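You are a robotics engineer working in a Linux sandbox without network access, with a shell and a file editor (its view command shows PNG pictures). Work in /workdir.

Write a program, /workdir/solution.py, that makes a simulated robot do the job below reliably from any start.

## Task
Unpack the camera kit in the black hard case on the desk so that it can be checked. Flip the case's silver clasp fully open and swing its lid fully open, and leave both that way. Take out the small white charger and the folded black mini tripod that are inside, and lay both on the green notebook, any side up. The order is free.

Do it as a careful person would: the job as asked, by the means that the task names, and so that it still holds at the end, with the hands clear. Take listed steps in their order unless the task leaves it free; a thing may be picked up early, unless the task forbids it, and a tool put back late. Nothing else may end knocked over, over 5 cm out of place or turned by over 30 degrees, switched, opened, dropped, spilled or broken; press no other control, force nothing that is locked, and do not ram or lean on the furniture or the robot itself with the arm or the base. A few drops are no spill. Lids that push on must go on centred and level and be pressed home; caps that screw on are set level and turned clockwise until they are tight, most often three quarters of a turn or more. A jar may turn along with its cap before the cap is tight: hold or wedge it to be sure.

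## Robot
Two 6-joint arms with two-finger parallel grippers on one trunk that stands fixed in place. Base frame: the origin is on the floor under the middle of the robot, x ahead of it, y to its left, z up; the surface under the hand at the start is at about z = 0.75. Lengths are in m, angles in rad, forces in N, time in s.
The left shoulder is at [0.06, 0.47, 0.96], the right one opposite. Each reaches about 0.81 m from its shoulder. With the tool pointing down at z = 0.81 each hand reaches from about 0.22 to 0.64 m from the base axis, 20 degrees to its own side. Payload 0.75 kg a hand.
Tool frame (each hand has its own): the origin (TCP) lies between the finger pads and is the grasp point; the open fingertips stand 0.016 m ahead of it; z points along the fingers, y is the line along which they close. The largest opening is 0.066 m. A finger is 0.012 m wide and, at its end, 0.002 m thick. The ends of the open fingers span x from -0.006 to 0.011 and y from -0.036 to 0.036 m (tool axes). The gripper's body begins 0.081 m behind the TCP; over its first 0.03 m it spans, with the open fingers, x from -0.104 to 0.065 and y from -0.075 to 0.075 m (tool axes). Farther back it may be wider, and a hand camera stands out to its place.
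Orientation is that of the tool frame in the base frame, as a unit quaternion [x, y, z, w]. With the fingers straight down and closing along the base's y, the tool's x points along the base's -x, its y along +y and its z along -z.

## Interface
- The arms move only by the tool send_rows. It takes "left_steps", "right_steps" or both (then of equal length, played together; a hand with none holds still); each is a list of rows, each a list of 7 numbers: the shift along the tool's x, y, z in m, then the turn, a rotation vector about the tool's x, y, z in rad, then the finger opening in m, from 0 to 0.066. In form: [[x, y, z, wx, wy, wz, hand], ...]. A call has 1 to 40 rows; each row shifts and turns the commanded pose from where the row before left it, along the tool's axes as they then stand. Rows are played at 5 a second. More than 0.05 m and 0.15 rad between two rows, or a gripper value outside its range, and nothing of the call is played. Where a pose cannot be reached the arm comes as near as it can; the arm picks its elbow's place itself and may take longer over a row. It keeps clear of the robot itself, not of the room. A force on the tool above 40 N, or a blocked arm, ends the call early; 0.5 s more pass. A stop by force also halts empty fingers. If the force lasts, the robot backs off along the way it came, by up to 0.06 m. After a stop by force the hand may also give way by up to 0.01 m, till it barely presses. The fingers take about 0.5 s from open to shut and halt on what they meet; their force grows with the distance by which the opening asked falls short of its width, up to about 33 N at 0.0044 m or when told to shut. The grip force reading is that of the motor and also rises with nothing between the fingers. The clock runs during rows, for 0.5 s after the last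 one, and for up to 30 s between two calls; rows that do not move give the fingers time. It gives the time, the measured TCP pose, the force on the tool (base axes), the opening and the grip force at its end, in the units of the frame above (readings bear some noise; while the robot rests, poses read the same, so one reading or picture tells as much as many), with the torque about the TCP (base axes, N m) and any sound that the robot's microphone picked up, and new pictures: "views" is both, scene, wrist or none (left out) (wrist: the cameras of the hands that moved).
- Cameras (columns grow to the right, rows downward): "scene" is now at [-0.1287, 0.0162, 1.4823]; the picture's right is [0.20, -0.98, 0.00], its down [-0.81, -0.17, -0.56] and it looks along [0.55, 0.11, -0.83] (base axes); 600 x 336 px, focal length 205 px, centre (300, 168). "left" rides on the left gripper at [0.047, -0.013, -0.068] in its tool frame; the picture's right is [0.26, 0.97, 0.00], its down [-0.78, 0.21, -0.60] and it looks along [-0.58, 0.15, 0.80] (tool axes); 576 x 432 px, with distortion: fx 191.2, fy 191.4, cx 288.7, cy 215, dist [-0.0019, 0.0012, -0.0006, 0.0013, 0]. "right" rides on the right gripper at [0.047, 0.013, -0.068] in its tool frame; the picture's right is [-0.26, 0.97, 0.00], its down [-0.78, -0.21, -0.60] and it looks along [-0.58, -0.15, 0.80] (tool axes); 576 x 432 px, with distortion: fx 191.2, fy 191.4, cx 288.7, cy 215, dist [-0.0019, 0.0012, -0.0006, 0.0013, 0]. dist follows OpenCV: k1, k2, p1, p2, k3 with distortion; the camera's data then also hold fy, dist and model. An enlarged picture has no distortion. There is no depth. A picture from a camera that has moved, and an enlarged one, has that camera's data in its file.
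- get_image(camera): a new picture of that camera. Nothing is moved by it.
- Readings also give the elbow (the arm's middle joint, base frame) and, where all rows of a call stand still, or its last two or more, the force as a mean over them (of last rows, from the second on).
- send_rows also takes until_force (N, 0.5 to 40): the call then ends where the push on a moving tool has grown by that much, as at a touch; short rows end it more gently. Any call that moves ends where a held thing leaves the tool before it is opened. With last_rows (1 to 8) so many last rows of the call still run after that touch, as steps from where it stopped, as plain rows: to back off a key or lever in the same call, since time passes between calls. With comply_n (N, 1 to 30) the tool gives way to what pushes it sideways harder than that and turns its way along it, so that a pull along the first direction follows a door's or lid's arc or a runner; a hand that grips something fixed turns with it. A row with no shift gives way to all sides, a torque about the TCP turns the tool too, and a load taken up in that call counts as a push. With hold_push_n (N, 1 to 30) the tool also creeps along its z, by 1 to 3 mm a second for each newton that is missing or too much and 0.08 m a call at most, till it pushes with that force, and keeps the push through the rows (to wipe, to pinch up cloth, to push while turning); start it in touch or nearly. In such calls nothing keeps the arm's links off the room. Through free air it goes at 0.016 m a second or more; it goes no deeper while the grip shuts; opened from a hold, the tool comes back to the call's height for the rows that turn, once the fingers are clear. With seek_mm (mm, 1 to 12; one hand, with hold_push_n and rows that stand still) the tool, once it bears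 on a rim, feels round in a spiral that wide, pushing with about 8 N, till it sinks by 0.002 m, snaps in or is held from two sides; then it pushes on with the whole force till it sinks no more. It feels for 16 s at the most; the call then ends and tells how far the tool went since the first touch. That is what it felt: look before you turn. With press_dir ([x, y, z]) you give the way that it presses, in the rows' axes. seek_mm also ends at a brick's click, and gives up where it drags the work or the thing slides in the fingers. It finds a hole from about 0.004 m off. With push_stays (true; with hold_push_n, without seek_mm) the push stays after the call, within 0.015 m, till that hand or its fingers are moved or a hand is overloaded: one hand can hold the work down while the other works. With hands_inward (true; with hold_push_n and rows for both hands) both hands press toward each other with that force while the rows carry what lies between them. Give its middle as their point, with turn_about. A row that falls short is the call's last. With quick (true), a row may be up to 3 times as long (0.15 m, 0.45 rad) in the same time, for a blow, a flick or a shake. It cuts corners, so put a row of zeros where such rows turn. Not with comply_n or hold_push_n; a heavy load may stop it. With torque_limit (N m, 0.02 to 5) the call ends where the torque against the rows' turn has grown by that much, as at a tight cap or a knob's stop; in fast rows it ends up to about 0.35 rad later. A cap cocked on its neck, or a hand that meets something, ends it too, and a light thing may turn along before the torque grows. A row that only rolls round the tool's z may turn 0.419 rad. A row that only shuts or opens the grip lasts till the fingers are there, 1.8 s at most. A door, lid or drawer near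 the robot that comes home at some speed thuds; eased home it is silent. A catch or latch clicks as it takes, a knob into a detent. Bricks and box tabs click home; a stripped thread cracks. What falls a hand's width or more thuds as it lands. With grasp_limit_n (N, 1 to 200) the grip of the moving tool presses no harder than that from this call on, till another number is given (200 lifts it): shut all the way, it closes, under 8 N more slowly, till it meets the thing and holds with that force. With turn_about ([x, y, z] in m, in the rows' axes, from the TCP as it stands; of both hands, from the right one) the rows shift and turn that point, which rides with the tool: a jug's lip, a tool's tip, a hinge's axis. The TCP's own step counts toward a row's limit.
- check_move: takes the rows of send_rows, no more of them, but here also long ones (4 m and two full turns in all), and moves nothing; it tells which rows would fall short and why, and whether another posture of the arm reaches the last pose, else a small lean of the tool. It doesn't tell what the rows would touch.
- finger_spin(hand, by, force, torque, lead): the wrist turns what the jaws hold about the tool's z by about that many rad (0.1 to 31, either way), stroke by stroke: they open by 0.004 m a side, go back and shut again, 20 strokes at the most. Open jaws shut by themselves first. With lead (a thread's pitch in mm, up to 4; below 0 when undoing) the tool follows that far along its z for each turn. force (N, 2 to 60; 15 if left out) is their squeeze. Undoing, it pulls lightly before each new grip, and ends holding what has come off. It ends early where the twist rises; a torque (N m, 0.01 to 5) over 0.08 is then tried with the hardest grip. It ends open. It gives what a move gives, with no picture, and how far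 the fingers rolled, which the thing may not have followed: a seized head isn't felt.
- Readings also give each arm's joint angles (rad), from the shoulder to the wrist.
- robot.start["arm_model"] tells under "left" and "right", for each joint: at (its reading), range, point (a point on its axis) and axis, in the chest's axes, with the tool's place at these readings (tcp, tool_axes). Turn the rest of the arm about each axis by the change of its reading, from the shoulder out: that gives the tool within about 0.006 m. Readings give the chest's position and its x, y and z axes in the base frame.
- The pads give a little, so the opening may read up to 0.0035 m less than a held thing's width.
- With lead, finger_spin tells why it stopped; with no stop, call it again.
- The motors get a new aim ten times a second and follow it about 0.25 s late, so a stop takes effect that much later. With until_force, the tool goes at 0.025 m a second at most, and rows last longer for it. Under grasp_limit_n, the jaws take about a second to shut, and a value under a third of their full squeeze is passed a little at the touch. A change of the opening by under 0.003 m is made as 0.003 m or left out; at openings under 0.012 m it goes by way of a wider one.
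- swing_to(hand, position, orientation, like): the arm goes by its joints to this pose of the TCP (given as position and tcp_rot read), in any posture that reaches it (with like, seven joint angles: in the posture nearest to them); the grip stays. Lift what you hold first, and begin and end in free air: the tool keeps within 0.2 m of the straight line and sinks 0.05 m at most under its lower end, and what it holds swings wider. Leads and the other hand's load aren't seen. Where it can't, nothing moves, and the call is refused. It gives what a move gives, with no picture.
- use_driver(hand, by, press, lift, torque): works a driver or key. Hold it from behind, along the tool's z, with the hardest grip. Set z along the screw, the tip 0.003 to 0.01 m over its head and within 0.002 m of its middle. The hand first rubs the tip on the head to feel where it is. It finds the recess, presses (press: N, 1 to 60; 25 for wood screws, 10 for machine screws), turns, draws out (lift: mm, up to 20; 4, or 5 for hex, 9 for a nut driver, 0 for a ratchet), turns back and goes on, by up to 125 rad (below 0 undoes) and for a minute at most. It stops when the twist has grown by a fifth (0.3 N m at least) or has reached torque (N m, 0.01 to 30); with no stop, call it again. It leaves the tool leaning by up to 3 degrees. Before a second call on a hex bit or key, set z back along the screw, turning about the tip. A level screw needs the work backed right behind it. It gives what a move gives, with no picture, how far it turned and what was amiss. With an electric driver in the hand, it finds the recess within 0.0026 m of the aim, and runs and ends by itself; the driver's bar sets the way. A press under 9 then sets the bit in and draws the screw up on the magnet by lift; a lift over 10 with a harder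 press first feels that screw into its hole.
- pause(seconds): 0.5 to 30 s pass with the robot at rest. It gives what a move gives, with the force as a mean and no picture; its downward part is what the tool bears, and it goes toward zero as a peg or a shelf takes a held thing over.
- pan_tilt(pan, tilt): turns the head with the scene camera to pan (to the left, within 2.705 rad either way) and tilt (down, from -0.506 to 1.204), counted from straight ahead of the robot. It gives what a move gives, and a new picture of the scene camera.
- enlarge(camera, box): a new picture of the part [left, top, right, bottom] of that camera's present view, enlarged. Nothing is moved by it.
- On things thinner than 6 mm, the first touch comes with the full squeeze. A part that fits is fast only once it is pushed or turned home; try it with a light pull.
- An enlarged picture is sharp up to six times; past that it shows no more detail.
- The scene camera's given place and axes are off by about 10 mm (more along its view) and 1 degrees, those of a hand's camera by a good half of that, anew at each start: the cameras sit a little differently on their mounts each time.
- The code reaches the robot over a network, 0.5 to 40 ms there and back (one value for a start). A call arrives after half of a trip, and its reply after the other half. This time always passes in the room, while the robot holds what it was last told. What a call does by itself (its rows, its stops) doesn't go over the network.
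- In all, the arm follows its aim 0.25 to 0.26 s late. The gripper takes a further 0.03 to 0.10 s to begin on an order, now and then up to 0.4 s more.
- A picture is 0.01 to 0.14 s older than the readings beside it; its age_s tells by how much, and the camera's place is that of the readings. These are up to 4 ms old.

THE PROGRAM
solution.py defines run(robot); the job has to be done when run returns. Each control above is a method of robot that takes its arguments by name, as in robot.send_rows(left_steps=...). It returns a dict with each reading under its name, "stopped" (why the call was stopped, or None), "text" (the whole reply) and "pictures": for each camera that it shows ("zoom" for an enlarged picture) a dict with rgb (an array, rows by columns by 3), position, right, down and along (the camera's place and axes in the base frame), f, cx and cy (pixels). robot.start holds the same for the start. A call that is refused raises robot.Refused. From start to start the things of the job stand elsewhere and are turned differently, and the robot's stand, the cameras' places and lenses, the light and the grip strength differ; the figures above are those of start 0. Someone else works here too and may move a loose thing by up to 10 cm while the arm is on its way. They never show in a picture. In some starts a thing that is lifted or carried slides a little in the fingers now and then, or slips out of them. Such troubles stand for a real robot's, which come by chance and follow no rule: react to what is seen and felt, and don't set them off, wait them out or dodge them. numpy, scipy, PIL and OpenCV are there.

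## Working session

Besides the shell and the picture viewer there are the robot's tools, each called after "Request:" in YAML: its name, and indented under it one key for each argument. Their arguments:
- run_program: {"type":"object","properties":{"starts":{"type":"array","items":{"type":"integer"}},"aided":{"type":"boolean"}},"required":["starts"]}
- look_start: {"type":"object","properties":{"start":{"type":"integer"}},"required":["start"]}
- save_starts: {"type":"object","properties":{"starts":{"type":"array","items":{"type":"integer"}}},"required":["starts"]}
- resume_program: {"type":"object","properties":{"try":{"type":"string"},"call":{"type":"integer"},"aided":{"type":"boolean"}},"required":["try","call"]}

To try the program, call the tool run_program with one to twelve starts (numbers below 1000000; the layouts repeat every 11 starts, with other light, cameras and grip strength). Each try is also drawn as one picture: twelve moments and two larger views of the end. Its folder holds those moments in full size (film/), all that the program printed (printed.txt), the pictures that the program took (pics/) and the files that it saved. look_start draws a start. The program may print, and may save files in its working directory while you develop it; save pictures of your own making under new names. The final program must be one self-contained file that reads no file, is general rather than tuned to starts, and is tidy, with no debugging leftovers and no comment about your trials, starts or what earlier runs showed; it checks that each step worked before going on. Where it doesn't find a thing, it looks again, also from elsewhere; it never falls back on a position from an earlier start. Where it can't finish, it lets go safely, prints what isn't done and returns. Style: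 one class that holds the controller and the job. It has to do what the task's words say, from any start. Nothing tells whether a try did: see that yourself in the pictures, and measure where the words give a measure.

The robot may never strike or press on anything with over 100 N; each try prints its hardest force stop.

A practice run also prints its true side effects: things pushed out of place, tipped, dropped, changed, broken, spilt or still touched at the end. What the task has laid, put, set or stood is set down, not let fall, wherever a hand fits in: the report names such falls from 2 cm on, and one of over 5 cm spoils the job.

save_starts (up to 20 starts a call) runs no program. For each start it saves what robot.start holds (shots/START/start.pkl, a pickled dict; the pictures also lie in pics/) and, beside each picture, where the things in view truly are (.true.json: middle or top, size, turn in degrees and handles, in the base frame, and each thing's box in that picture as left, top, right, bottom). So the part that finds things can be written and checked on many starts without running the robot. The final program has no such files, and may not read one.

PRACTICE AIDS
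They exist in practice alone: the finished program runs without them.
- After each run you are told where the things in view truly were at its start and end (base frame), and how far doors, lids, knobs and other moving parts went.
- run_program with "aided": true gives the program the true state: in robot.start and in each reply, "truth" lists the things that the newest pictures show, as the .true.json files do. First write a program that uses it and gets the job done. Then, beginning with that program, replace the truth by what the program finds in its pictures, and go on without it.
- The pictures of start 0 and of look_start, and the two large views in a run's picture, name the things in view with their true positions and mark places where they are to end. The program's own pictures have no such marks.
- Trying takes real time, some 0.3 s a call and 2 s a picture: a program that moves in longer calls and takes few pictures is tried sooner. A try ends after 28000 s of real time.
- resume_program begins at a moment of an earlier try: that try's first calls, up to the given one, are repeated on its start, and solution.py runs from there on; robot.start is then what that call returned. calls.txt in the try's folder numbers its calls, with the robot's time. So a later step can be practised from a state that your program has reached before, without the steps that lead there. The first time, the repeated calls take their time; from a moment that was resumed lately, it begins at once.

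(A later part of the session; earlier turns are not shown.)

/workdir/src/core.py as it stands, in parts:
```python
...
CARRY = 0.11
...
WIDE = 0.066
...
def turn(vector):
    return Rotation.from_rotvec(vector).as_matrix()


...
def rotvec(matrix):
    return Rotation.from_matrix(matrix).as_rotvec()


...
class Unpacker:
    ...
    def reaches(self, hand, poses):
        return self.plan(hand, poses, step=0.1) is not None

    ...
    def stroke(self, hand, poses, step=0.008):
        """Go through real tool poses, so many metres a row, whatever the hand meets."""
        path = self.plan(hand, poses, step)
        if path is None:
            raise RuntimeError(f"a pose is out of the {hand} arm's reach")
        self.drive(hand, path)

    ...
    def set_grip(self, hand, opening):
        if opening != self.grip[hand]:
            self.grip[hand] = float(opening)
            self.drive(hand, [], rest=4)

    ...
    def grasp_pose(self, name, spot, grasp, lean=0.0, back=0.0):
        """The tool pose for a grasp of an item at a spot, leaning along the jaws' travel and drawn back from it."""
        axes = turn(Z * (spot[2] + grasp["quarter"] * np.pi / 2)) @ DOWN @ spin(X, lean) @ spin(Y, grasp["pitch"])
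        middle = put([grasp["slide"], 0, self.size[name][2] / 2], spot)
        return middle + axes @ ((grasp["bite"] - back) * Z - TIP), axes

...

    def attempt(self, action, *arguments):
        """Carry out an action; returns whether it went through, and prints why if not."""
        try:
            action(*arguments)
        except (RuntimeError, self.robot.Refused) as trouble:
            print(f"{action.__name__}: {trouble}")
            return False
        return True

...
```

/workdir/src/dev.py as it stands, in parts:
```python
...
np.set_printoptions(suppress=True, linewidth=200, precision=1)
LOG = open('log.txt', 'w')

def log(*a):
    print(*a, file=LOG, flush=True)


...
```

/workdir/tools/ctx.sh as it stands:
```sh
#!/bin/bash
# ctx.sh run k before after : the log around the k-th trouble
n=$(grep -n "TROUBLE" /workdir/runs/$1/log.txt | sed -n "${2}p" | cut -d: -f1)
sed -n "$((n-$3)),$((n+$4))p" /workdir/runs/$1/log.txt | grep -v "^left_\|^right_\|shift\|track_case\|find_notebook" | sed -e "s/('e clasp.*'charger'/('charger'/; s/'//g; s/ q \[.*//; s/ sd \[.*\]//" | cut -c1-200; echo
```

```bash
cd /workdir && tools/ctx.sh 020_start30 3 12 0; python - <<'E'
d=open('src/dev.py').read()
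d=d.replace("""    def attempt(self, action, *arguments):""","""    drops = 0

    def carry(self, spot):
        if CHAOS and self.drops < CHAOS:
            if not hasattr(self, 'rng'):
                self.rng = np.random.default_rng(int(self.robot.start['pictures']['scene']['rgb'].sum()))
            if self.rng.random() < 0.3:
                hand, name, grasp = self.held
                self.drops += 1
                place, axes = self.grasp_pose(name, spot, grasp)
                now, now_axes = self.pose(hand)
                part = self.rng.uniform(0.1, 1)
                tilt = turn(self.rng.normal(size=3) * 0.15)
                pose = now + part * (place + CARRY * Z - now), tilt @ turn(part * rotvec(axes @ now_axes.T)) @ now_axes
                if self.reaches(hand, [pose]):
                    self.stroke(hand, [pose], step=0.02)
                log('CHAOS drop', name, self.pose(hand)[0] * 1000)
                self.set_grip(hand, min(self.state[hand + '_opening'] + 0.008, WIDE))
                self.set_grip(hand, 0)
                raise RuntimeError('chaos drop')
        super().carry(spot)

    def attempt(self, action, *arguments):""").replace("LOG = open(","CHAOS = 0\nLOG = open(")
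open('src/dev.py','w').write(d)
E
cat src/core.py src/dev.py > solution.py
```

```text
  v067 register x [ 10.1  -0.4  -1.2  40.6 -48.6   5.1] share 0.78
  v068 notice hunt tripod inside [330.5 113.7  90.    4. ] h25 m0.63
  grasp left {quarter: 2.0, lean: 21.0, pitch: 0.0, slide: 0.0, bite: 0.0028, gap: 0.004, opening: 0.032} clear -0.0062
   move pick left err [ 0.8 -0.7  1.2] F [-6.8, 5.5, -7.1] open 0.066
  v069 register x [-1.   1.9 -3.8  8.3 -0.6  2.5] share 0.94
  v070 notice look_at tripod inside [328.  108.7  90.    4. ] h25 m0.63
  grasp left {quarter: 2.0, lean: 24.0, pitch: -16.0, slide: 0.012, bite: 0.002, gap: 0.004, opening: 0.032} clear -0.0070
   move pick left err [-0.7 -0.5 -1.4] F [12.3, -8.6, -5.1] open 0.066
  v071 register x [0. 0. 0. 0. 0. 0.] share 0.00
TROUBLE unpack RuntimeError(the left hand does not see the tripod) [unpack, pick, pick, look_at]
```

Request:
run_program:
  starts: [17,23,30,33]
  aided: true

```text
start 17: the program ran to its end; ended at 415 s after 274 calls; force stops 0; side effects: none; picture: runs/021_start17/film.png
truly, at the start (base frame, m): hard case clasp middle [0.36, 0.047, 0.826], turned to 0.0 degrees (shut 0.0, open 100.0); hard case lid middle [0.36, 0.149, 0.849], turned to -0.0 degrees (shut 0.0, open 115.0); notebook middle [0.305, -0.18, 0.756], turned -169.0 degrees; hard case middle [0.36, 0.146, 0.789], turned 0.0 degrees
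truly, at the end (base frame, m): hard case clasp middle [0.366, 0.042, 0.808], turned to 100.0 degrees (shut 0.0, open 100.0); hard case lid middle [0.375, 0.309, 0.909], turned to 115.0 degrees (shut 0.0, open 115.0); plug charger middle [0.343, -0.233, 0.775], turned -75.0 degrees; notebook middle [0.306, -0.18, 0.756], turned -169.0 degrees; folded mini tripod middle [0.284, -0.194, 0.775], turned -121.0 degrees; front tripod leg middle [0.305, -0.14, 0.783], turned to -0.0 degrees (shut 0.0, open 55.0); rear tripod leg middle [0.316, -0.146, 0.778], turned to -0.0 degrees (shut 0.0, open 55.0); hard case middle [0.369, 0.15, 0.789], turned -2.0 degrees; lower tripod leg middle [0.307, -0.141, 0.769], turned to -0.0 degrees (shut 0.0, open 55.0)
truly, parts that move: hard case clasp turns from 0 (shut) to 100 (open) degrees: 0 at the start, 0 to 100 on the way, 100 at the end; hard case lid turns from 0 (shut) to 115 (open) degrees: -0 at the start, -0 to 115 on the way, 115 at the end; cable drawer slides from 0 (shut) to 312 (open) mm: 0 at the start, 0 to 0 on the way, 0 at the end; pencil drawer slides from 0 (shut) to 312 (open) mm: 0 at the start, 0 to 0 on the way, 0 at the end; front tripod leg turns from 0 (shut) to 55 (open) degrees: -0 at the start, -0 to 0.1 on the way, -0 at the end; rear tripod leg turns from 0 (shut) to 55 (open) degrees: -0 at the start, -0 to -0 on the way, -0 at the end; lower tripod leg turns from 0 (shut) to 55 (open) degrees: -0 at the start, -0 to 0.1 on the way, -0 at the end
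done

start 23: the program ran to its end; ended at 411 s after 264 calls; force stops 0; side effects: none; picture: runs/021_start23/film.png
truly, at the start (base frame, m): hard case clasp middle [0.36, 0.047, 0.826], turned to 0.0 degrees (shut 0.0, open 100.0); hard case lid middle [0.36, 0.149, 0.849], turned to -0.0 degrees (shut 0.0, open 115.0); notebook middle [0.326, -0.221, 0.756], turned 159.0 degrees; hard case middle [0.36, 0.146, 0.789], turned 0.0 degrees
truly, at the end (base frame, m): hard case clasp middle [0.365, 0.042, 0.808], turned to 100.0 degrees (shut 0.0, open 100.0); hard case lid middle [0.376, 0.309, 0.909], turned to 115.0 degrees (shut 0.0, open 115.0); plug charger middle [0.282, -0.266, 0.775], turned -105.0 degrees; notebook middle [0.326, -0.221, 0.756], turned 159.0 degrees; folded mini tripod middle [0.372, -0.184, 0.775], turned 74.0 degrees; front tripod leg middle [0.366, -0.241, 0.783], turned to -0.0 degrees (shut 0.0, open 55.0); rear tripod leg middle [0.353, -0.238, 0.778], turned to -0.0 degrees (shut 0.0, open 55.0); lower tripod leg middle [0.364, -0.241, 0.769], turned to -0.0 degrees (shut 0.0, open 55.0); hard case middle [0.369, 0.15, 0.789], turned -2.0 degrees
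truly, parts that move: hard case clasp turns from 0 (shut) to 100 (open) degrees: 0 at the start, 0 to 100 on the way, 100 at the end; hard case lid turns from 0 (shut) to 115 (open) degrees: -0 at the start, -0 to 115 on the way, 115 at the end; cable drawer slides from 0 (shut) to 312 (open) mm: 0 at the start, 0 to 0 on the way, 0 at the end; pencil drawer slides from 0 (shut) to 312 (open) mm: 0 at the start, 0 to 0 on the way, 0 at the end; front tripod leg turns from 0 (shut) to 55 (open) degrees: -0 at the start, -0 to 0.1 on the way, -0 at the end; rear tripod leg turns from 0 (shut) to 55 (open) degrees: -0 at the start, -0 to -0 on the way, -0 at the end; lower tripod leg turns from 0 (shut) to 55 (open) degrees: -0 at the start, -0 to 0.2 on the way, -0 at the end
done

start 30: the program ran to its end; ended at 474 s after 327 calls; force stops 0; side effects: none; picture: runs/021_start30/film.png
truly, at the start (base frame, m): hard case clasp middle [0.36, -0.003, 0.826], turned to 0.0 degrees (shut 0.0, open 100.0); hard case lid middle [0.36, 0.099, 0.849], turned to -0.0 degrees (shut 0.0, open 115.0); notebook middle [0.344, -0.303, 0.756], turned 131.0 degrees; hard case middle [0.36, 0.096, 0.789], turned 0.0 degrees
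truly, at the end (base frame, m): hard case clasp middle [0.364, -0.01, 0.808], turned to 100.0 degrees (shut 0.0, open 100.0); hard case lid middle [0.361, 0.257, 0.909], turned to 115.0 degrees (shut 0.0, open 115.0); plug charger middle [0.37, -0.251, 0.775], turned -46.0 degrees; notebook middle [0.344, -0.303, 0.756], turned 131.0 degrees; folded mini tripod middle [0.36, -0.309, 0.775], turned 3.0 degrees; front tripod leg middle [0.303, -0.322, 0.783], turned to -0.0 degrees (shut 0.0, open 55.0); rear tripod leg middle [0.302, -0.309, 0.778], turned to -0.0 degrees (shut 0.0, open 55.0); lower tripod leg middle [0.303, -0.32, 0.769], turned to -0.0 degrees (shut 0.0, open 55.0)
truly, parts that move: hard case clasp turns from 0 (shut) to 100 (open) degrees: 0 at the start, 0 to 100 on the way, 100 at the end; hard case lid turns from 0 (shut) to 115 (open) degrees: -0 at the start, -0 to 115 on the way, 115 at the end; cable drawer slides from 0 (shut) to 312 (open) mm: 0 at the start, 0 to 0 on the way, 0 at the end; pencil drawer slides from 0 (shut) to 312 (open) mm: 0 at the start, 0 to 0 on the way, 0 at the end; front tripod leg turns from 0 (shut) to 55 (open) degrees: -0 at the start, -0 to -0 on the way, -0 at the end; rear tripod leg turns from 0 (shut) to 55 (open) degrees: -0 at the start, -0 to -0 on the way, -0 at the end; lower tripod leg turns from 0 (shut) to 55 (open) degrees: -0 at the start, -0 to 0.1 on the way, -0 at the end; top desk drawer slides from 0 (shut) to 343 (open) mm: 0 at the start, 0 to 0 on the way, 0 at the end
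unpack: the charger has moved
unpack: the left hand was stopped: stopped in row 6 (left hand): the held thing left the tool; the commanded pose is now the measured one
done

start 33: the program ran to its end; ended at 428 s after 283 calls; force stops 0; side effects: none; picture: runs/021_start33/film.png
truly, at the start (base frame, m): hard case clasp middle [0.36, -0.003, 0.826], turned to 0.0 degrees (shut 0.0, open 100.0); hard case lid middle [0.36, 0.099, 0.849], turned to -0.0 degrees (shut 0.0, open 115.0); notebook middle [0.327, -0.307, 0.756], turned -88.0 degrees; hard case middle [0.36, 0.096, 0.789], turned 0.0 degrees
truly, at the end (base frame, m): hard case clasp middle [0.362, -0.009, 0.808], turned to 100.0 degrees (shut 0.0, open 100.0); hard case lid middle [0.362, 0.258, 0.909], turned to 115.0 degrees (shut 0.0, open 115.0); plug charger middle [0.286, -0.278, 0.775], turned 1.0 degrees; notebook middle [0.327, -0.307, 0.756], turned -88.0 degrees; folded mini tripod middle [0.279, -0.345, 0.775], turned 180.0 degrees; front tripod leg middle [0.336, -0.335, 0.783], turned to -0.0 degrees (shut 0.0, open 55.0); rear tripod leg middle [0.336, -0.348, 0.778], turned to -0.0 degrees (shut 0.0, open 55.0); lower tripod leg middle [0.336, -0.337, 0.769], turned to -0.0 degrees (shut 0.0, open 55.0)
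truly, parts that move: hard case clasp turns from 0 (shut) to 100 (open) degrees: 0 at the start, 0 to 100 on the way, 100 at the end; hard case lid turns from 0 (shut) to 115 (open) degrees: -0 at the start, -0 to 115 on the way, 115 at the end; cable drawer slides from 0 (shut) to 312 (open) mm: 0 at the start, 0 to 0 on the way, 0 at the end; pencil drawer slides from 0 (shut) to 312 (open) mm: 0 at the start, 0 to 0 on the way, 0 at the end; front tripod leg turns from 0 (shut) to 55 (open) degrees: -0 at the start, -0 to -0 on the way, -0 at the end; rear tripod leg turns from 0 (shut) to 55 (open) degrees: -0 at the start, -0 to -0 on the way, -0 at the end; lower tripod leg turns from 0 (shut) to 55 (open) degrees: -0 at the start, -0 to 0.1 on the way, -0 at the end; top desk drawer slides from 0 (shut) to 343 (open) mm: 0 at the start, 0 to 0 on the way, 0 at the end
unpack: the charger has moved
done
```

```bash
cd /workdir && cat src/core.py src/dev.py | sed 's/^CHAOS = 0/CHAOS = 4/' > solution.py
```

```text
(no output)
```

Request:
run_program:
  starts: [35,36,38,40,43]
  aided: true

```text
start 35: the program ran to its end; ended at 571 s after 385 calls; force stops 0; side effects: none; picture: runs/022_start35/film.png
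truly, at the start (base frame, m): hard case clasp middle [0.36, -0.003, 0.826], turned to 0.0 degrees (shut 0.0, open 100.0); hard case lid middle [0.36, 0.099, 0.849], turned to -0.0 degrees (shut 0.0, open 115.0); notebook middle [0.397, -0.291, 0.756], turned -7.0 degrees; hard case middle [0.36, 0.096, 0.789], turned 0.0 degrees
truly, at the end (base frame, m): hard case clasp middle [0.364, -0.012, 0.808], turned to 100.0 degrees (shut 0.0, open 100.0); hard case lid middle [0.373, 0.255, 0.909], turned to 115.0 degrees (shut 0.0, open 115.0); plug charger middle [0.356, -0.351, 0.775], turned -92.0 degrees; notebook middle [0.397, -0.291, 0.756], turned -7.0 degrees; folded mini tripod middle [0.429, -0.236, 0.782], turned 87.0 degrees; rear tripod leg middle [0.429, -0.293, 0.783], turned to -0.0 degrees (shut 0.0, open 55.0); lower tripod leg middle [0.422, -0.292, 0.771], turned to -0.0 degrees (shut 0.0, open 55.0); front tripod leg middle [0.436, -0.292, 0.771], turned to 0.0 degrees (shut 0.0, open 55.0)
truly, parts that move: hard case clasp turns from 0 (shut) to 100 (open) degrees: 0 at the start, 0 to 100 on the way, 100 at the end; hard case lid turns from 0 (shut) to 115 (open) degrees: -0 at the start, -0 to 115 on the way, 115 at the end; cable drawer slides from 0 (shut) to 312 (open) mm: 0 at the start, 0 to 0 on the way, 0 at the end; pencil drawer slides from 0 (shut) to 312 (open) mm: 0 at the start, 0 to 0 on the way, 0 at the end; front tripod leg turns from 0 (shut) to 55 (open) degrees: -0 at the start, -0 to -0 on the way, 0 at the end; rear tripod leg turns from 0 (shut) to 55 (open) degrees: -0 at the start, -0 to -0 on the way, -0 at the end; lower tripod leg turns from 0 (shut) to 55 (open) degrees: -0 at the start, -0 to 0.1 on the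 way, -0 at the end; drum of reel number fifteen turns from 0 (shut) to 360 (open) degrees: -29 at the start, -29 to -29 on the way, -29 at the end
unpack: chaos drop
unpack: chaos drop
unpack: chaos drop
unpack: chaos drop
done

start 36: the program ran to its end; ended at 485 s after 318 calls; force stops 0; side effects: none; picture: runs/022_start36/film.png
truly, at the start (base frame, m): hard case clasp middle [0.36, 0.047, 0.826], turned to 0.0 degrees (shut 0.0, open 100.0); hard case lid middle [0.36, 0.149, 0.849], turned to -0.0 degrees (shut 0.0, open 115.0); notebook middle [0.364, -0.16, 0.756], turned -124.0 degrees; hard case middle [0.36, 0.146, 0.789], turned 0.0 degrees
truly, at the end (base frame, m): hard case clasp middle [0.364, 0.04, 0.808], turned to 100.0 degrees (shut 0.0, open 100.0); hard case lid middle [0.378, 0.306, 0.909], turned to 115.0 degrees (shut 0.0, open 115.0); plug charger middle [0.441, -0.17, 0.775], turned -32.0 degrees; notebook middle [0.361, -0.154, 0.756], turned -123.0 degrees; folded mini tripod middle [0.351, -0.176, 0.775], turned -74.0 degrees; hard case middle [0.37, 0.148, 0.789], turned -3.0 degrees; front tripod leg middle [0.325, -0.124, 0.783], turned to -0.0 degrees (shut 0.0, open 55.0); rear tripod leg middle [0.337, -0.12, 0.778], turned to -0.0 degrees (shut 0.0, open 55.0); lower tripod leg middle [0.327, -0.123, 0.769], turned to -0.0 degrees (shut 0.0, open 55.0)
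truly, parts that move: hard case clasp turns from 0 (shut) to 100 (open) degrees: 0 at the start, 0 to 100 on the way, 100 at the end; hard case lid turns from 0 (shut) to 115 (open) degrees: -0 at the start, -0 to 115 on the way, 115 at the end; cable drawer slides from 0 (shut) to 312 (open) mm: 0 at the start, 0 to 0 on the way, 0 at the end; pencil drawer slides from 0 (shut) to 312 (open) mm: 0 at the start, 0 to 0 on the way, 0 at the end; front tripod leg turns from 0 (shut) to 55 (open) degrees: -0 at the start, -0 to 0.1 on the way, -0 at the end; rear tripod leg turns from 0 (shut) to 55 (open) degrees: -0 at the start, -0 to -0 on the way, -0 at the end; lower tripod leg turns from 0 (shut) to 55 (open) degrees: -0 at the start, -0 to 0.2 on the way, -0 at the end; drum of reel number fifteen turns from 0 (shut) to 360 (open) degrees: -29 at the start, -29 to -29 on the way, -29 at the end
unpack: the charger has moved
unpack: chaos drop
done

start 38: the program ran to its end; ended at 525 s after 356 calls; force stops 0; side effects: none; picture: runs/022_start38/film.png
truly, at the start (base frame, m): hard case clasp middle [0.41, 0.047, 0.826], turned to 0.0 degrees (shut 0.0, open 100.0); hard case lid middle [0.41, 0.149, 0.849], turned to -0.0 degrees (shut 0.0, open 115.0); notebook middle [0.345, -0.189, 0.756], turned -21.0 degrees; hard case middle [0.41, 0.146, 0.789], turned 0.0 degrees
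truly, at the end (base frame, m): hard case clasp middle [0.414, 0.044, 0.808], turned to 100.0 degrees (shut 0.0, open 100.0); hard case lid middle [0.41, 0.311, 0.909], turned to 115.0 degrees (shut 0.0, open 115.0); plug charger middle [0.304, -0.229, 0.781], turned -105.0 degrees; notebook middle [0.345, -0.189, 0.756], turned -21.0 degrees; folded mini tripod middle [0.376, -0.215, 0.775], turned -106.0 degrees; front tripod leg middle [0.381, -0.157, 0.782], turned to -0.0 degrees (shut 0.0, open 55.0); rear tripod leg middle [0.394, -0.161, 0.78], turned to -0.0 degrees (shut 0.0, open 55.0); lower tripod leg middle [0.386, -0.158, 0.769], turned to 0.1 degrees (shut 0.0, open 55.0); hard case middle [0.413, 0.153, 0.789], turned 1.0 degrees
truly, parts that move: hard case clasp turns from 0 (shut) to 100 (open) degrees: 0 at the start, 0 to 100 on the way, 100 at the end; hard case lid turns from 0 (shut) to 115 (open) degrees: -0 at the start, -0 to 115 on the way, 115 at the end; cable drawer slides from 0 (shut) to 312 (open) mm: 0 at the start, 0 to 0 on the way, 0 at the end; pencil drawer slides from 0 (shut) to 312 (open) mm: 0 at the start, 0 to 0 on the way, 0 at the end; front tripod leg turns from 0 (shut) to 55 (open) degrees: -0 at the start, -0 to -0 on the way, -0 at the end; rear tripod leg turns from 0 (shut) to 55 (open) degrees: -0 at the start, -0 to -0 on the way, -0 at the end; lower tripod leg turns from 0 (shut) to 55 (open) degrees: -0 at the start, -0 to 0.1 on the way, 0.1 at the end; top desk drawer slides from 0 (shut) to 343 (open) mm: 0 at the start, 0 to 0 on the way, 0 at the end
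unpack: the charger has moved
unpack: chaos drop
unpack: chaos drop
done

start 40: the program ran to its end; ended at 983 s after 674 calls; force stops 2, the hardest at 40 N; side effects: tripod was dropped, not set down; folded mini tripod was let fall 9 cm into its place; picture: runs/022_start40/film.png
truly, at the start (base frame, m): hard case clasp middle [0.36, -0.003, 0.826], turned to 0.0 degrees (shut 0.0, open 100.0); hard case lid middle [0.36, 0.099, 0.849], turned to -0.0 degrees (shut 0.0, open 115.0); notebook middle [0.318, -0.336, 0.756], turned -144.0 degrees; hard case middle [0.36, 0.096, 0.789], turned 0.0 degrees
truly, at the end (base frame, m): hard case clasp middle [0.363, -0.003, 0.808], turned to 100.0 degrees (shut 0.0, open 100.0); hard case lid middle [0.371, 0.264, 0.909], turned to 115.0 degrees (shut 0.0, open 115.0); plug charger middle [0.265, -0.318, 0.775], turned -59.0 degrees; notebook middle [0.318, -0.336, 0.756], turned -144.0 degrees; folded mini tripod middle [0.287, 0.007, 0.769], turned -51.0 degrees
truly, parts that move: hard case clasp turns from 0 (shut) to 100 (open) degrees: 0 at the start, 0 to 100 on the way, 100 at the end; hard case lid turns from 0 (shut) to 115 (open) degrees: -0 at the start, -0 to 115 on the way, 115 at the end; cable drawer slides from 0 (shut) to 312 (open) mm: 0 at the start, 0 to 0 on the way, 0 at the end; pencil drawer slides from 0 (shut) to 312 (open) mm: 0 at the start, 0 to 0 on the way, 0 at the end; front tripod leg turns from 0 (shut) to 55 (open) degrees: -0 at the start, -0 to 0.1 on the way, 0 at the end; rear tripod leg turns from 0 (shut) to 55 (open) degrees: -0 at the start, -0 to -0 on the way, -0 at the end; lower tripod leg turns from 0 (shut) to 55 (open)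 degrees: -0 at the start, -0 to 0.1 on the way, 0 at the end; top desk drawer slides from 0 (shut) to 343 (open) mm: 0 at the start, 0 to 0 on the way, 0 at the end
unpack: chaos drop
unpack: chaos drop
unpack: chaos drop
unpack: chaos drop
unpack: the fingers missed the tripod
unpack: the fingers missed the tripod
unpack: the left hand was stopped: stopped in row 4 (left hand): the force on the tool passed its limit at 40 N (the readings are from after the stop); the commanded pose is now the measured one
unpack: the left hand was stopped: stopped in row 4 (left hand): the force on the tool passed its limit at 40 N (the readings are from after the stop); the commanded pose is now the measured one
unpack: the fingers missed the tripod
unpack: the fingers missed the tripod
unpack: the fingers missed the tripod
unpack: the fingers missed the tripod
unpack: the fingers missed the tripod
unpack: the fingers missed the tripod
unpack: the fingers missed the tripod
not done: tripod

start 43: the program ran to its end; ended at 377 s after 253 calls; force stops 0; side effects: none; picture: runs/022_start43/film.png
truly, at the start (base frame, m): hard case clasp middle [0.36, 0.047, 0.826], turned to 0.0 degrees (shut 0.0, open 100.0); hard case lid middle [0.36, 0.149, 0.849], turned to -0.0 degrees (shut 0.0, open 115.0); notebook middle [0.295, -0.085, 0.756], turned -170.0 degrees; hard case middle [0.36, 0.146, 0.789], turned 0.0 degrees
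truly, at the end (base frame, m): hard case clasp middle [0.365, 0.042, 0.808], turned to 100.0 degrees (shut 0.0, open 100.0); hard case lid middle [0.361, 0.309, 0.909], turned to 115.0 degrees (shut 0.0, open 115.0); plug charger middle [0.33, -0.137, 0.775], turned -74.0 degrees; notebook middle [0.295, -0.085, 0.756], turned -170.0 degrees; folded mini tripod middle [0.267, -0.095, 0.775], turned -120.0 degrees; hard case middle [0.364, 0.151, 0.789], turned 1.0 degrees
truly, parts that move: hard case clasp turns from 0 (shut) to 100 (open) degrees: 0 at the start, 0 to 100 on the way, 100 at the end; hard case lid turns from 0 (shut) to 115 (open) degrees: -0 at the start, -0 to 115 on the way, 115 at the end; cable drawer slides from 0 (shut) to 312 (open) mm: 0 at the start, 0 to 0 on the way, 0 at the end; pencil drawer slides from 0 (shut) to 312 (open) mm: 0 at the start, 0 to 0 on the way, 0 at the end; front tripod leg turns from 0 (shut) to 55 (open) degrees: -0 at the start, -0 to -0 on the way, -0 at the end; rear tripod leg turns from 0 (shut) to 55 (open) degrees: -0 at the start, -0 to -0 on the way, -0 at the end; lower tripod leg turns from 0 (shut) to 55 (open) degrees: -0 at the start, -0 to 0.1 on the way, -0 at the end
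unpack: chaos drop
done
```

```bash
cd /workdir && tools/ctx.sh 022_start40 5 20 0; tools/ctx.sh 022_start40 7 22 8;  tools/ctx.sh 022_start40 12 14 0
```

```text
  grasp right {quarter: 2.0, lean: -12.0, pitch: -16.0, slide: 0.012, bite: 0.0029, gap: 0.015, opening: 0.054} clear 0.0151
   move pick right err [-0.2 -1.2  1.4] F [-1.5, -12.5, -7.3] open 0.0655
  v088 register x [  7.5   1.9   2.3  24.3 -27.1  -5.8] share 0.75
  v089 notice look_at tripod  [269.3  30.3 129.    0. ] h25 m0.77
  grasp right {quarter: 2.0, lean: -6.0, pitch: -16.0, slide: 0.03, bite: 0.0057, gap: 0.015, opening: 0.054} clear 0.0142
   move pick right err [ 0.5 -0.8 -5.4] F [7.1, 38.3, 0.2] open 0.0655
  v090 register x [ 0.5 -1.9  0.5 -2.8  1.9 -2.6] share 0.72
  v091 notice look_at tripod  [271.8  25.3 129.    0. ] h25 m0.70
  grasp right {quarter: 2.0, lean: -12.0, pitch: -30.0, slide: 0.012, bite: 0.0029, gap: 0.015, opening: 0.054} clear 0.0158
TEXT ["right hand out of reach, approached as far as the arm can: row 13 (row 13: the arm would meet the robots body; short by 0.018 m and 0.017 rad)"]
TEXT ["right hand out of reach, approached as far as the arm can: row 1 (row 1: the arm would meet the robots body; short by 0.033 m and 0.035 rad)"]
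   move pick right err [-3.8  7.8 21.1] F [2.1, 28.4, 8.0] open 0.0533
  v092 notice glance tripod  [274.3  20.3 129.    0. ] h25 m0.58
  GLANCE tripod out 5.6 m0.58
TEXT ["right hand out of reach, approached as far as the arm can: row 2 (row 2: the arm would meet the robots body; short by 0.005 m and 0.0 rad)"]
   stroke pick right err [-15.9  15.2  44. ] F [1.5, 22.1, 8.1] open 0.0533
  v093 notice glance tripod  [274.3  20.3 129.    0. ] h25 m0.58
  GLANCE tripod out 5.6 m0.58
TROUBLE unpack RuntimeError(the fingers missed the tripod) [unpack, pick, pick]

  GLANCE charger in 0.3 m0.77 1.00
   stroke pick left err [ 0.8 -0.9 -0.6] F [-6.2, 5.6, 5.0] open 0.0658
  v121 notice glance charger inside [357.3 121.3  89.3   4. ] h24 m0.73 0.48 0.84 0.08 0.34 0.33 0.23 0.23 m0.66
  GLANCE charger in 0.4 m0.73 0.48
  picked charger 0.042 33.2 firm True
   stroke unpack left err [ 3.  -2.6 -3.9] F [-1.7, 0.2, -9.2] open 0.042
   move carry left err [ 0.   0.1 -0.1] F [13.5, -15.6, -1.8] open 0.042
  rest left [280. -70.  75.   0.] front 0.220 book -0.169 desk 0.039 spare 0.005 0.139
STOP time: 501.0
TROUBLE unpack RuntimeError(the left hand was stopped: stopped in row 4 (left hand): the force on the tool passed its limit at 40 N (the readings are from after the stop); the commanded pose is now th
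   stroke put_back left err [ -3.4   3.8 -20.7] F [0.0, 1.0, -7.1] open 0.042
   move carry left err [ 0.4 -0.6  0.5] F [-12.0, 13.3, -1.4] open 0.042
   move set_down left err [-0.4 -0.4 -0.4] F [0.0, -0.6, 3.3] open 0.042
   stroke set_down left err [ 1.2 -2.5  5.3] F [-4.1, 5.0, 13.0] open 0.042
   stroke set_down left err [-1.1  0.6 -2.9] F [-0.6, 1.2, -10.0] open 0.0559
   stroke draw_back left err [-1.8  3.3 -1.8] F [-2.0, 1.3, -10.1] open 0.0559
   stroke park left err [-1.3  4.6  1.6] F [11.8, -11.1, 5.9] open 0.0559

  v200 register x [ -2.6   1.3   0.1  -2.5 -10.8 -10.6] share 0.76
  v201 notice look_at tripod  [271.8  25.3 129.    0. ] h25 m0.72
  grasp right {quarter: 2.0, lean: -12.0, pitch: -30.0, slide: 0.012, bite: 0.0029, gap: 0.015, opening: 0.054} clear 0.0153
TEXT ["right hand out of reach, approached as far as the arm can: row 13 (row 13: the arm would meet the robots body; short by 0.01 m and 0.017 rad)"]
TEXT ["right hand out of reach, approached as far as the arm can: row 1 (row 1: the arm would meet the robots body; short by 0.019 m and 0.0 rad)"]
TEXT ["right hand out of reach, approached as far as the arm can: row 1 (row 1: the arm would meet the robots body; short by 0.021 m and 0.0 rad)"]
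   move pick right err [-7.   6.9 21.5] F [2.6, 28.9, 7.7] open 0.0535
  v202 notice glance tripod  [270.5  22.8 129.    0. ] h25 m0.56
  GLANCE tripod out 2.8 m0.56
TEXT ["right hand out of reach, approached as far as the arm can: row 1 (row 1: the arm would meet the robots body; short by 0.004 m and 0.0 rad)"]
   stroke pick right err [-19.2  14.2  44.4] F [1.2, 24.0, 7.5] open 0.0535
  v203 notice glance tripod  [273.   20.3 315.    0. ] h25 m0.56
  GLANCE tripod out 5.2 m0.56
TROUBLE unpack RuntimeError(the fingers missed the tripod) [unpack, pick, pick]
```

```bash
cd /workdir && for r in runs/02[012]*; do grep -B3 -A12 "TROUBLE.*has moved" $r/log.txt | grep "GLANCE\|## insp" | sed -e "s/.*'charger', None, /  now /; s/, ('otebook.*'rd case', None,/ case/; s/, ('otebook.*//" | cut -c1-110 | tr '\n' ' ' | sed -e "s|^|$r|" ; echo; done | grep -v '^$'
```

```text
runs/020_start23  GLANCE charger out 83.4 m0.51 0.31   now [0.374, -0.041, 0.762], -86.0, 0) case [0.366, 0.151, 0.789], -3.0, 0)] 
runs/021_start30  GLANCE charger in 31.0 m0.73 0.99   now [0.352, 0.128, 0.766], -90.0, 0) 
runs/021_start33  GLANCE charger out 89.6 m0.90 0.33   now [0.252, -0.134, 0.762], -81.0, 0) 
runs/022_start36  GLANCE charger out 56.5 m0.85 0.94   now [0.269, -0.062, 0.762], -105.0, 0) case [0.369, 0.149, 0.789], -3.0, 0)] 
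runs/022_start38  GLANCE charger in 30.3 m0.71 0.97   now [0.399, 0.128, 0.766], -89.0, 0) case [0.412, 0.152, 0.789], 0.0, 0)] 
```

```bash
cd /workdir && python - <<'E'
import re,glob,numpy as np
R=[]
for f in glob.glob('runs/0[12]*/log.txt'):
    if f<'runs/017': continue
    for l in open(f):
        m=re.search(r'move (\w+) (left|right) err .* F (\[.*?\]) open .* q \[(.*?)\]',l)
        if m: R.append((np.linalg.norm(eval(m.group(3))),*map(float,m.group(4).split())))
R=np.array(R)
for q in np.unique(R[:,1]):
    F=R[R[:,1]==q,0]
    if q<1.35: print(q,len(F),np.round(np.percentile(F,[50,90,100])))
E
grep -A8 "^STOP" runs/022_start40/log.txt | grep "joint\|force\|position" ; grep -h "rest left" runs/0[12]*/log.txt | awk '{print $(NF-1)}' | sort -n | awk '{a[NR]=$1}END{print a[1],a[2],a[3],a[int(NR*0.1)],a[int(NR*0.25)],a[int(NR/2)]}'
cat > solution.py <<'E'
def run(robot):
    for rows in ([[0,0,0.05,0,0,0,0.066]], [[0.25,0,0.1,0,0,0,0.066],[0,0,0.1,0,0,0,0.066]], [[-0.7,0,0,0,0,0,0.066]]):
        r = robot.check_move(right_steps=rows)
        print({k: v for k, v in r.items() if k != "pictures"})
E
```

```text
0.2 1 [3. 3. 3.]
0.3 4 [12. 20. 22.]
0.4 3 [29. 33. 34.]
0.5 5 [20. 24. 24.]
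0.6 18 [26. 36. 39.]
0.7 44 [20. 34. 38.]
0.8 58 [18. 30. 33.]
0.9 82 [22. 30. 32.]
1.0 47 [16. 24. 29.]
1.1 95 [14. 24. 28.]
1.2 157 [11. 23. 26.]
1.3 224 [11. 22. 25.]
left_position: [0.2776, -0.077, 0.8693]
left_force: [-5.3, 15.1, -2.3]
left_mean force: [13.63, -33.9, -0.84]
left_gripper_force: 32.9
left_joint angles: [1.203, 1.025, 0.0, 0.534, -0.03, 1.576, 0.934]
left_position: [0.2783, -0.0761, 0.8678]
left_force: [-5.4, 12.1, -3.1]
left_mean force: [13.41, -33.61, -1.41]
left_gripper_force: 32.9
left_joint angles: [1.201, 1.016, 0.0, 0.557, -0.03, 1.562, 0.932]
0.004 0.004 0.005 0.014 0.026 0.034
```

Request:
resume_program:
  try: "022_start43"
  call: 1

```text
start 43: the program ran to its end; ended at 2 s after 3 calls; force stops 0; side effects: none; picture: runs/023_start43/film.png
truly, at the start (base frame, m): hard case clasp middle [0.36, 0.047, 0.826], turned to 0.0 degrees (shut 0.0, open 100.0); hard case lid middle [0.36, 0.149, 0.849], turned to -0.0 degrees (shut 0.0, open 115.0); notebook middle [0.295, -0.085, 0.756], turned -170.0 degrees; hard case middle [0.36, 0.146, 0.789], turned 0.0 degrees
truly, at the end (base frame, m): hard case clasp middle [0.36, 0.047, 0.826], turned to 0.0 degrees (shut 0.0, open 100.0); hard case lid middle [0.36, 0.149, 0.849], turned to -0.0 degrees (shut 0.0, open 115.0); notebook middle [0.295, -0.085, 0.756], turned -170.0 degrees; hard case middle [0.36, 0.146, 0.789], turned 0.0 degrees
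truly, parts that move: hard case clasp turns from 0 (shut) to 100 (open) degrees: 0 at the start, 0 to 0 on the way, 0 at the end; hard case lid turns from 0 (shut) to 115 (open) degrees: -0 at the start, -0 to -0 on the way, -0 at the end
{'stopped': None, 'text': 'every row is in reach', 'every row is in reach': ''}
{'stopped': None, 'text': "right hand would fall short: row 1, 2 (row 1: the arm can't take that pose from this posture; short by 0.012 m and 0.0 rad; no clear posture reaches the last pose from here)", 'right hand would fall short': "row 1, 2 (row 1: the arm can't take that pose from this posture; short by 0.012 m and 0.0 rad; no clear posture reaches the last pose from here)"}
{'stopped': None, 'text': 'right hand would fall short: row 1 (row 1: joint 5 at its end (1 is at the shoulder); short by 0.487 m and 0.0 rad; no clear posture reaches the last pose from here)', 'right hand would fall short': 'row 1 (row 1: joint 5 at its end (1 is at the shoulder); short by 0.487 m and 0.0 rad; no clear posture reaches the last pose from here)'}
```

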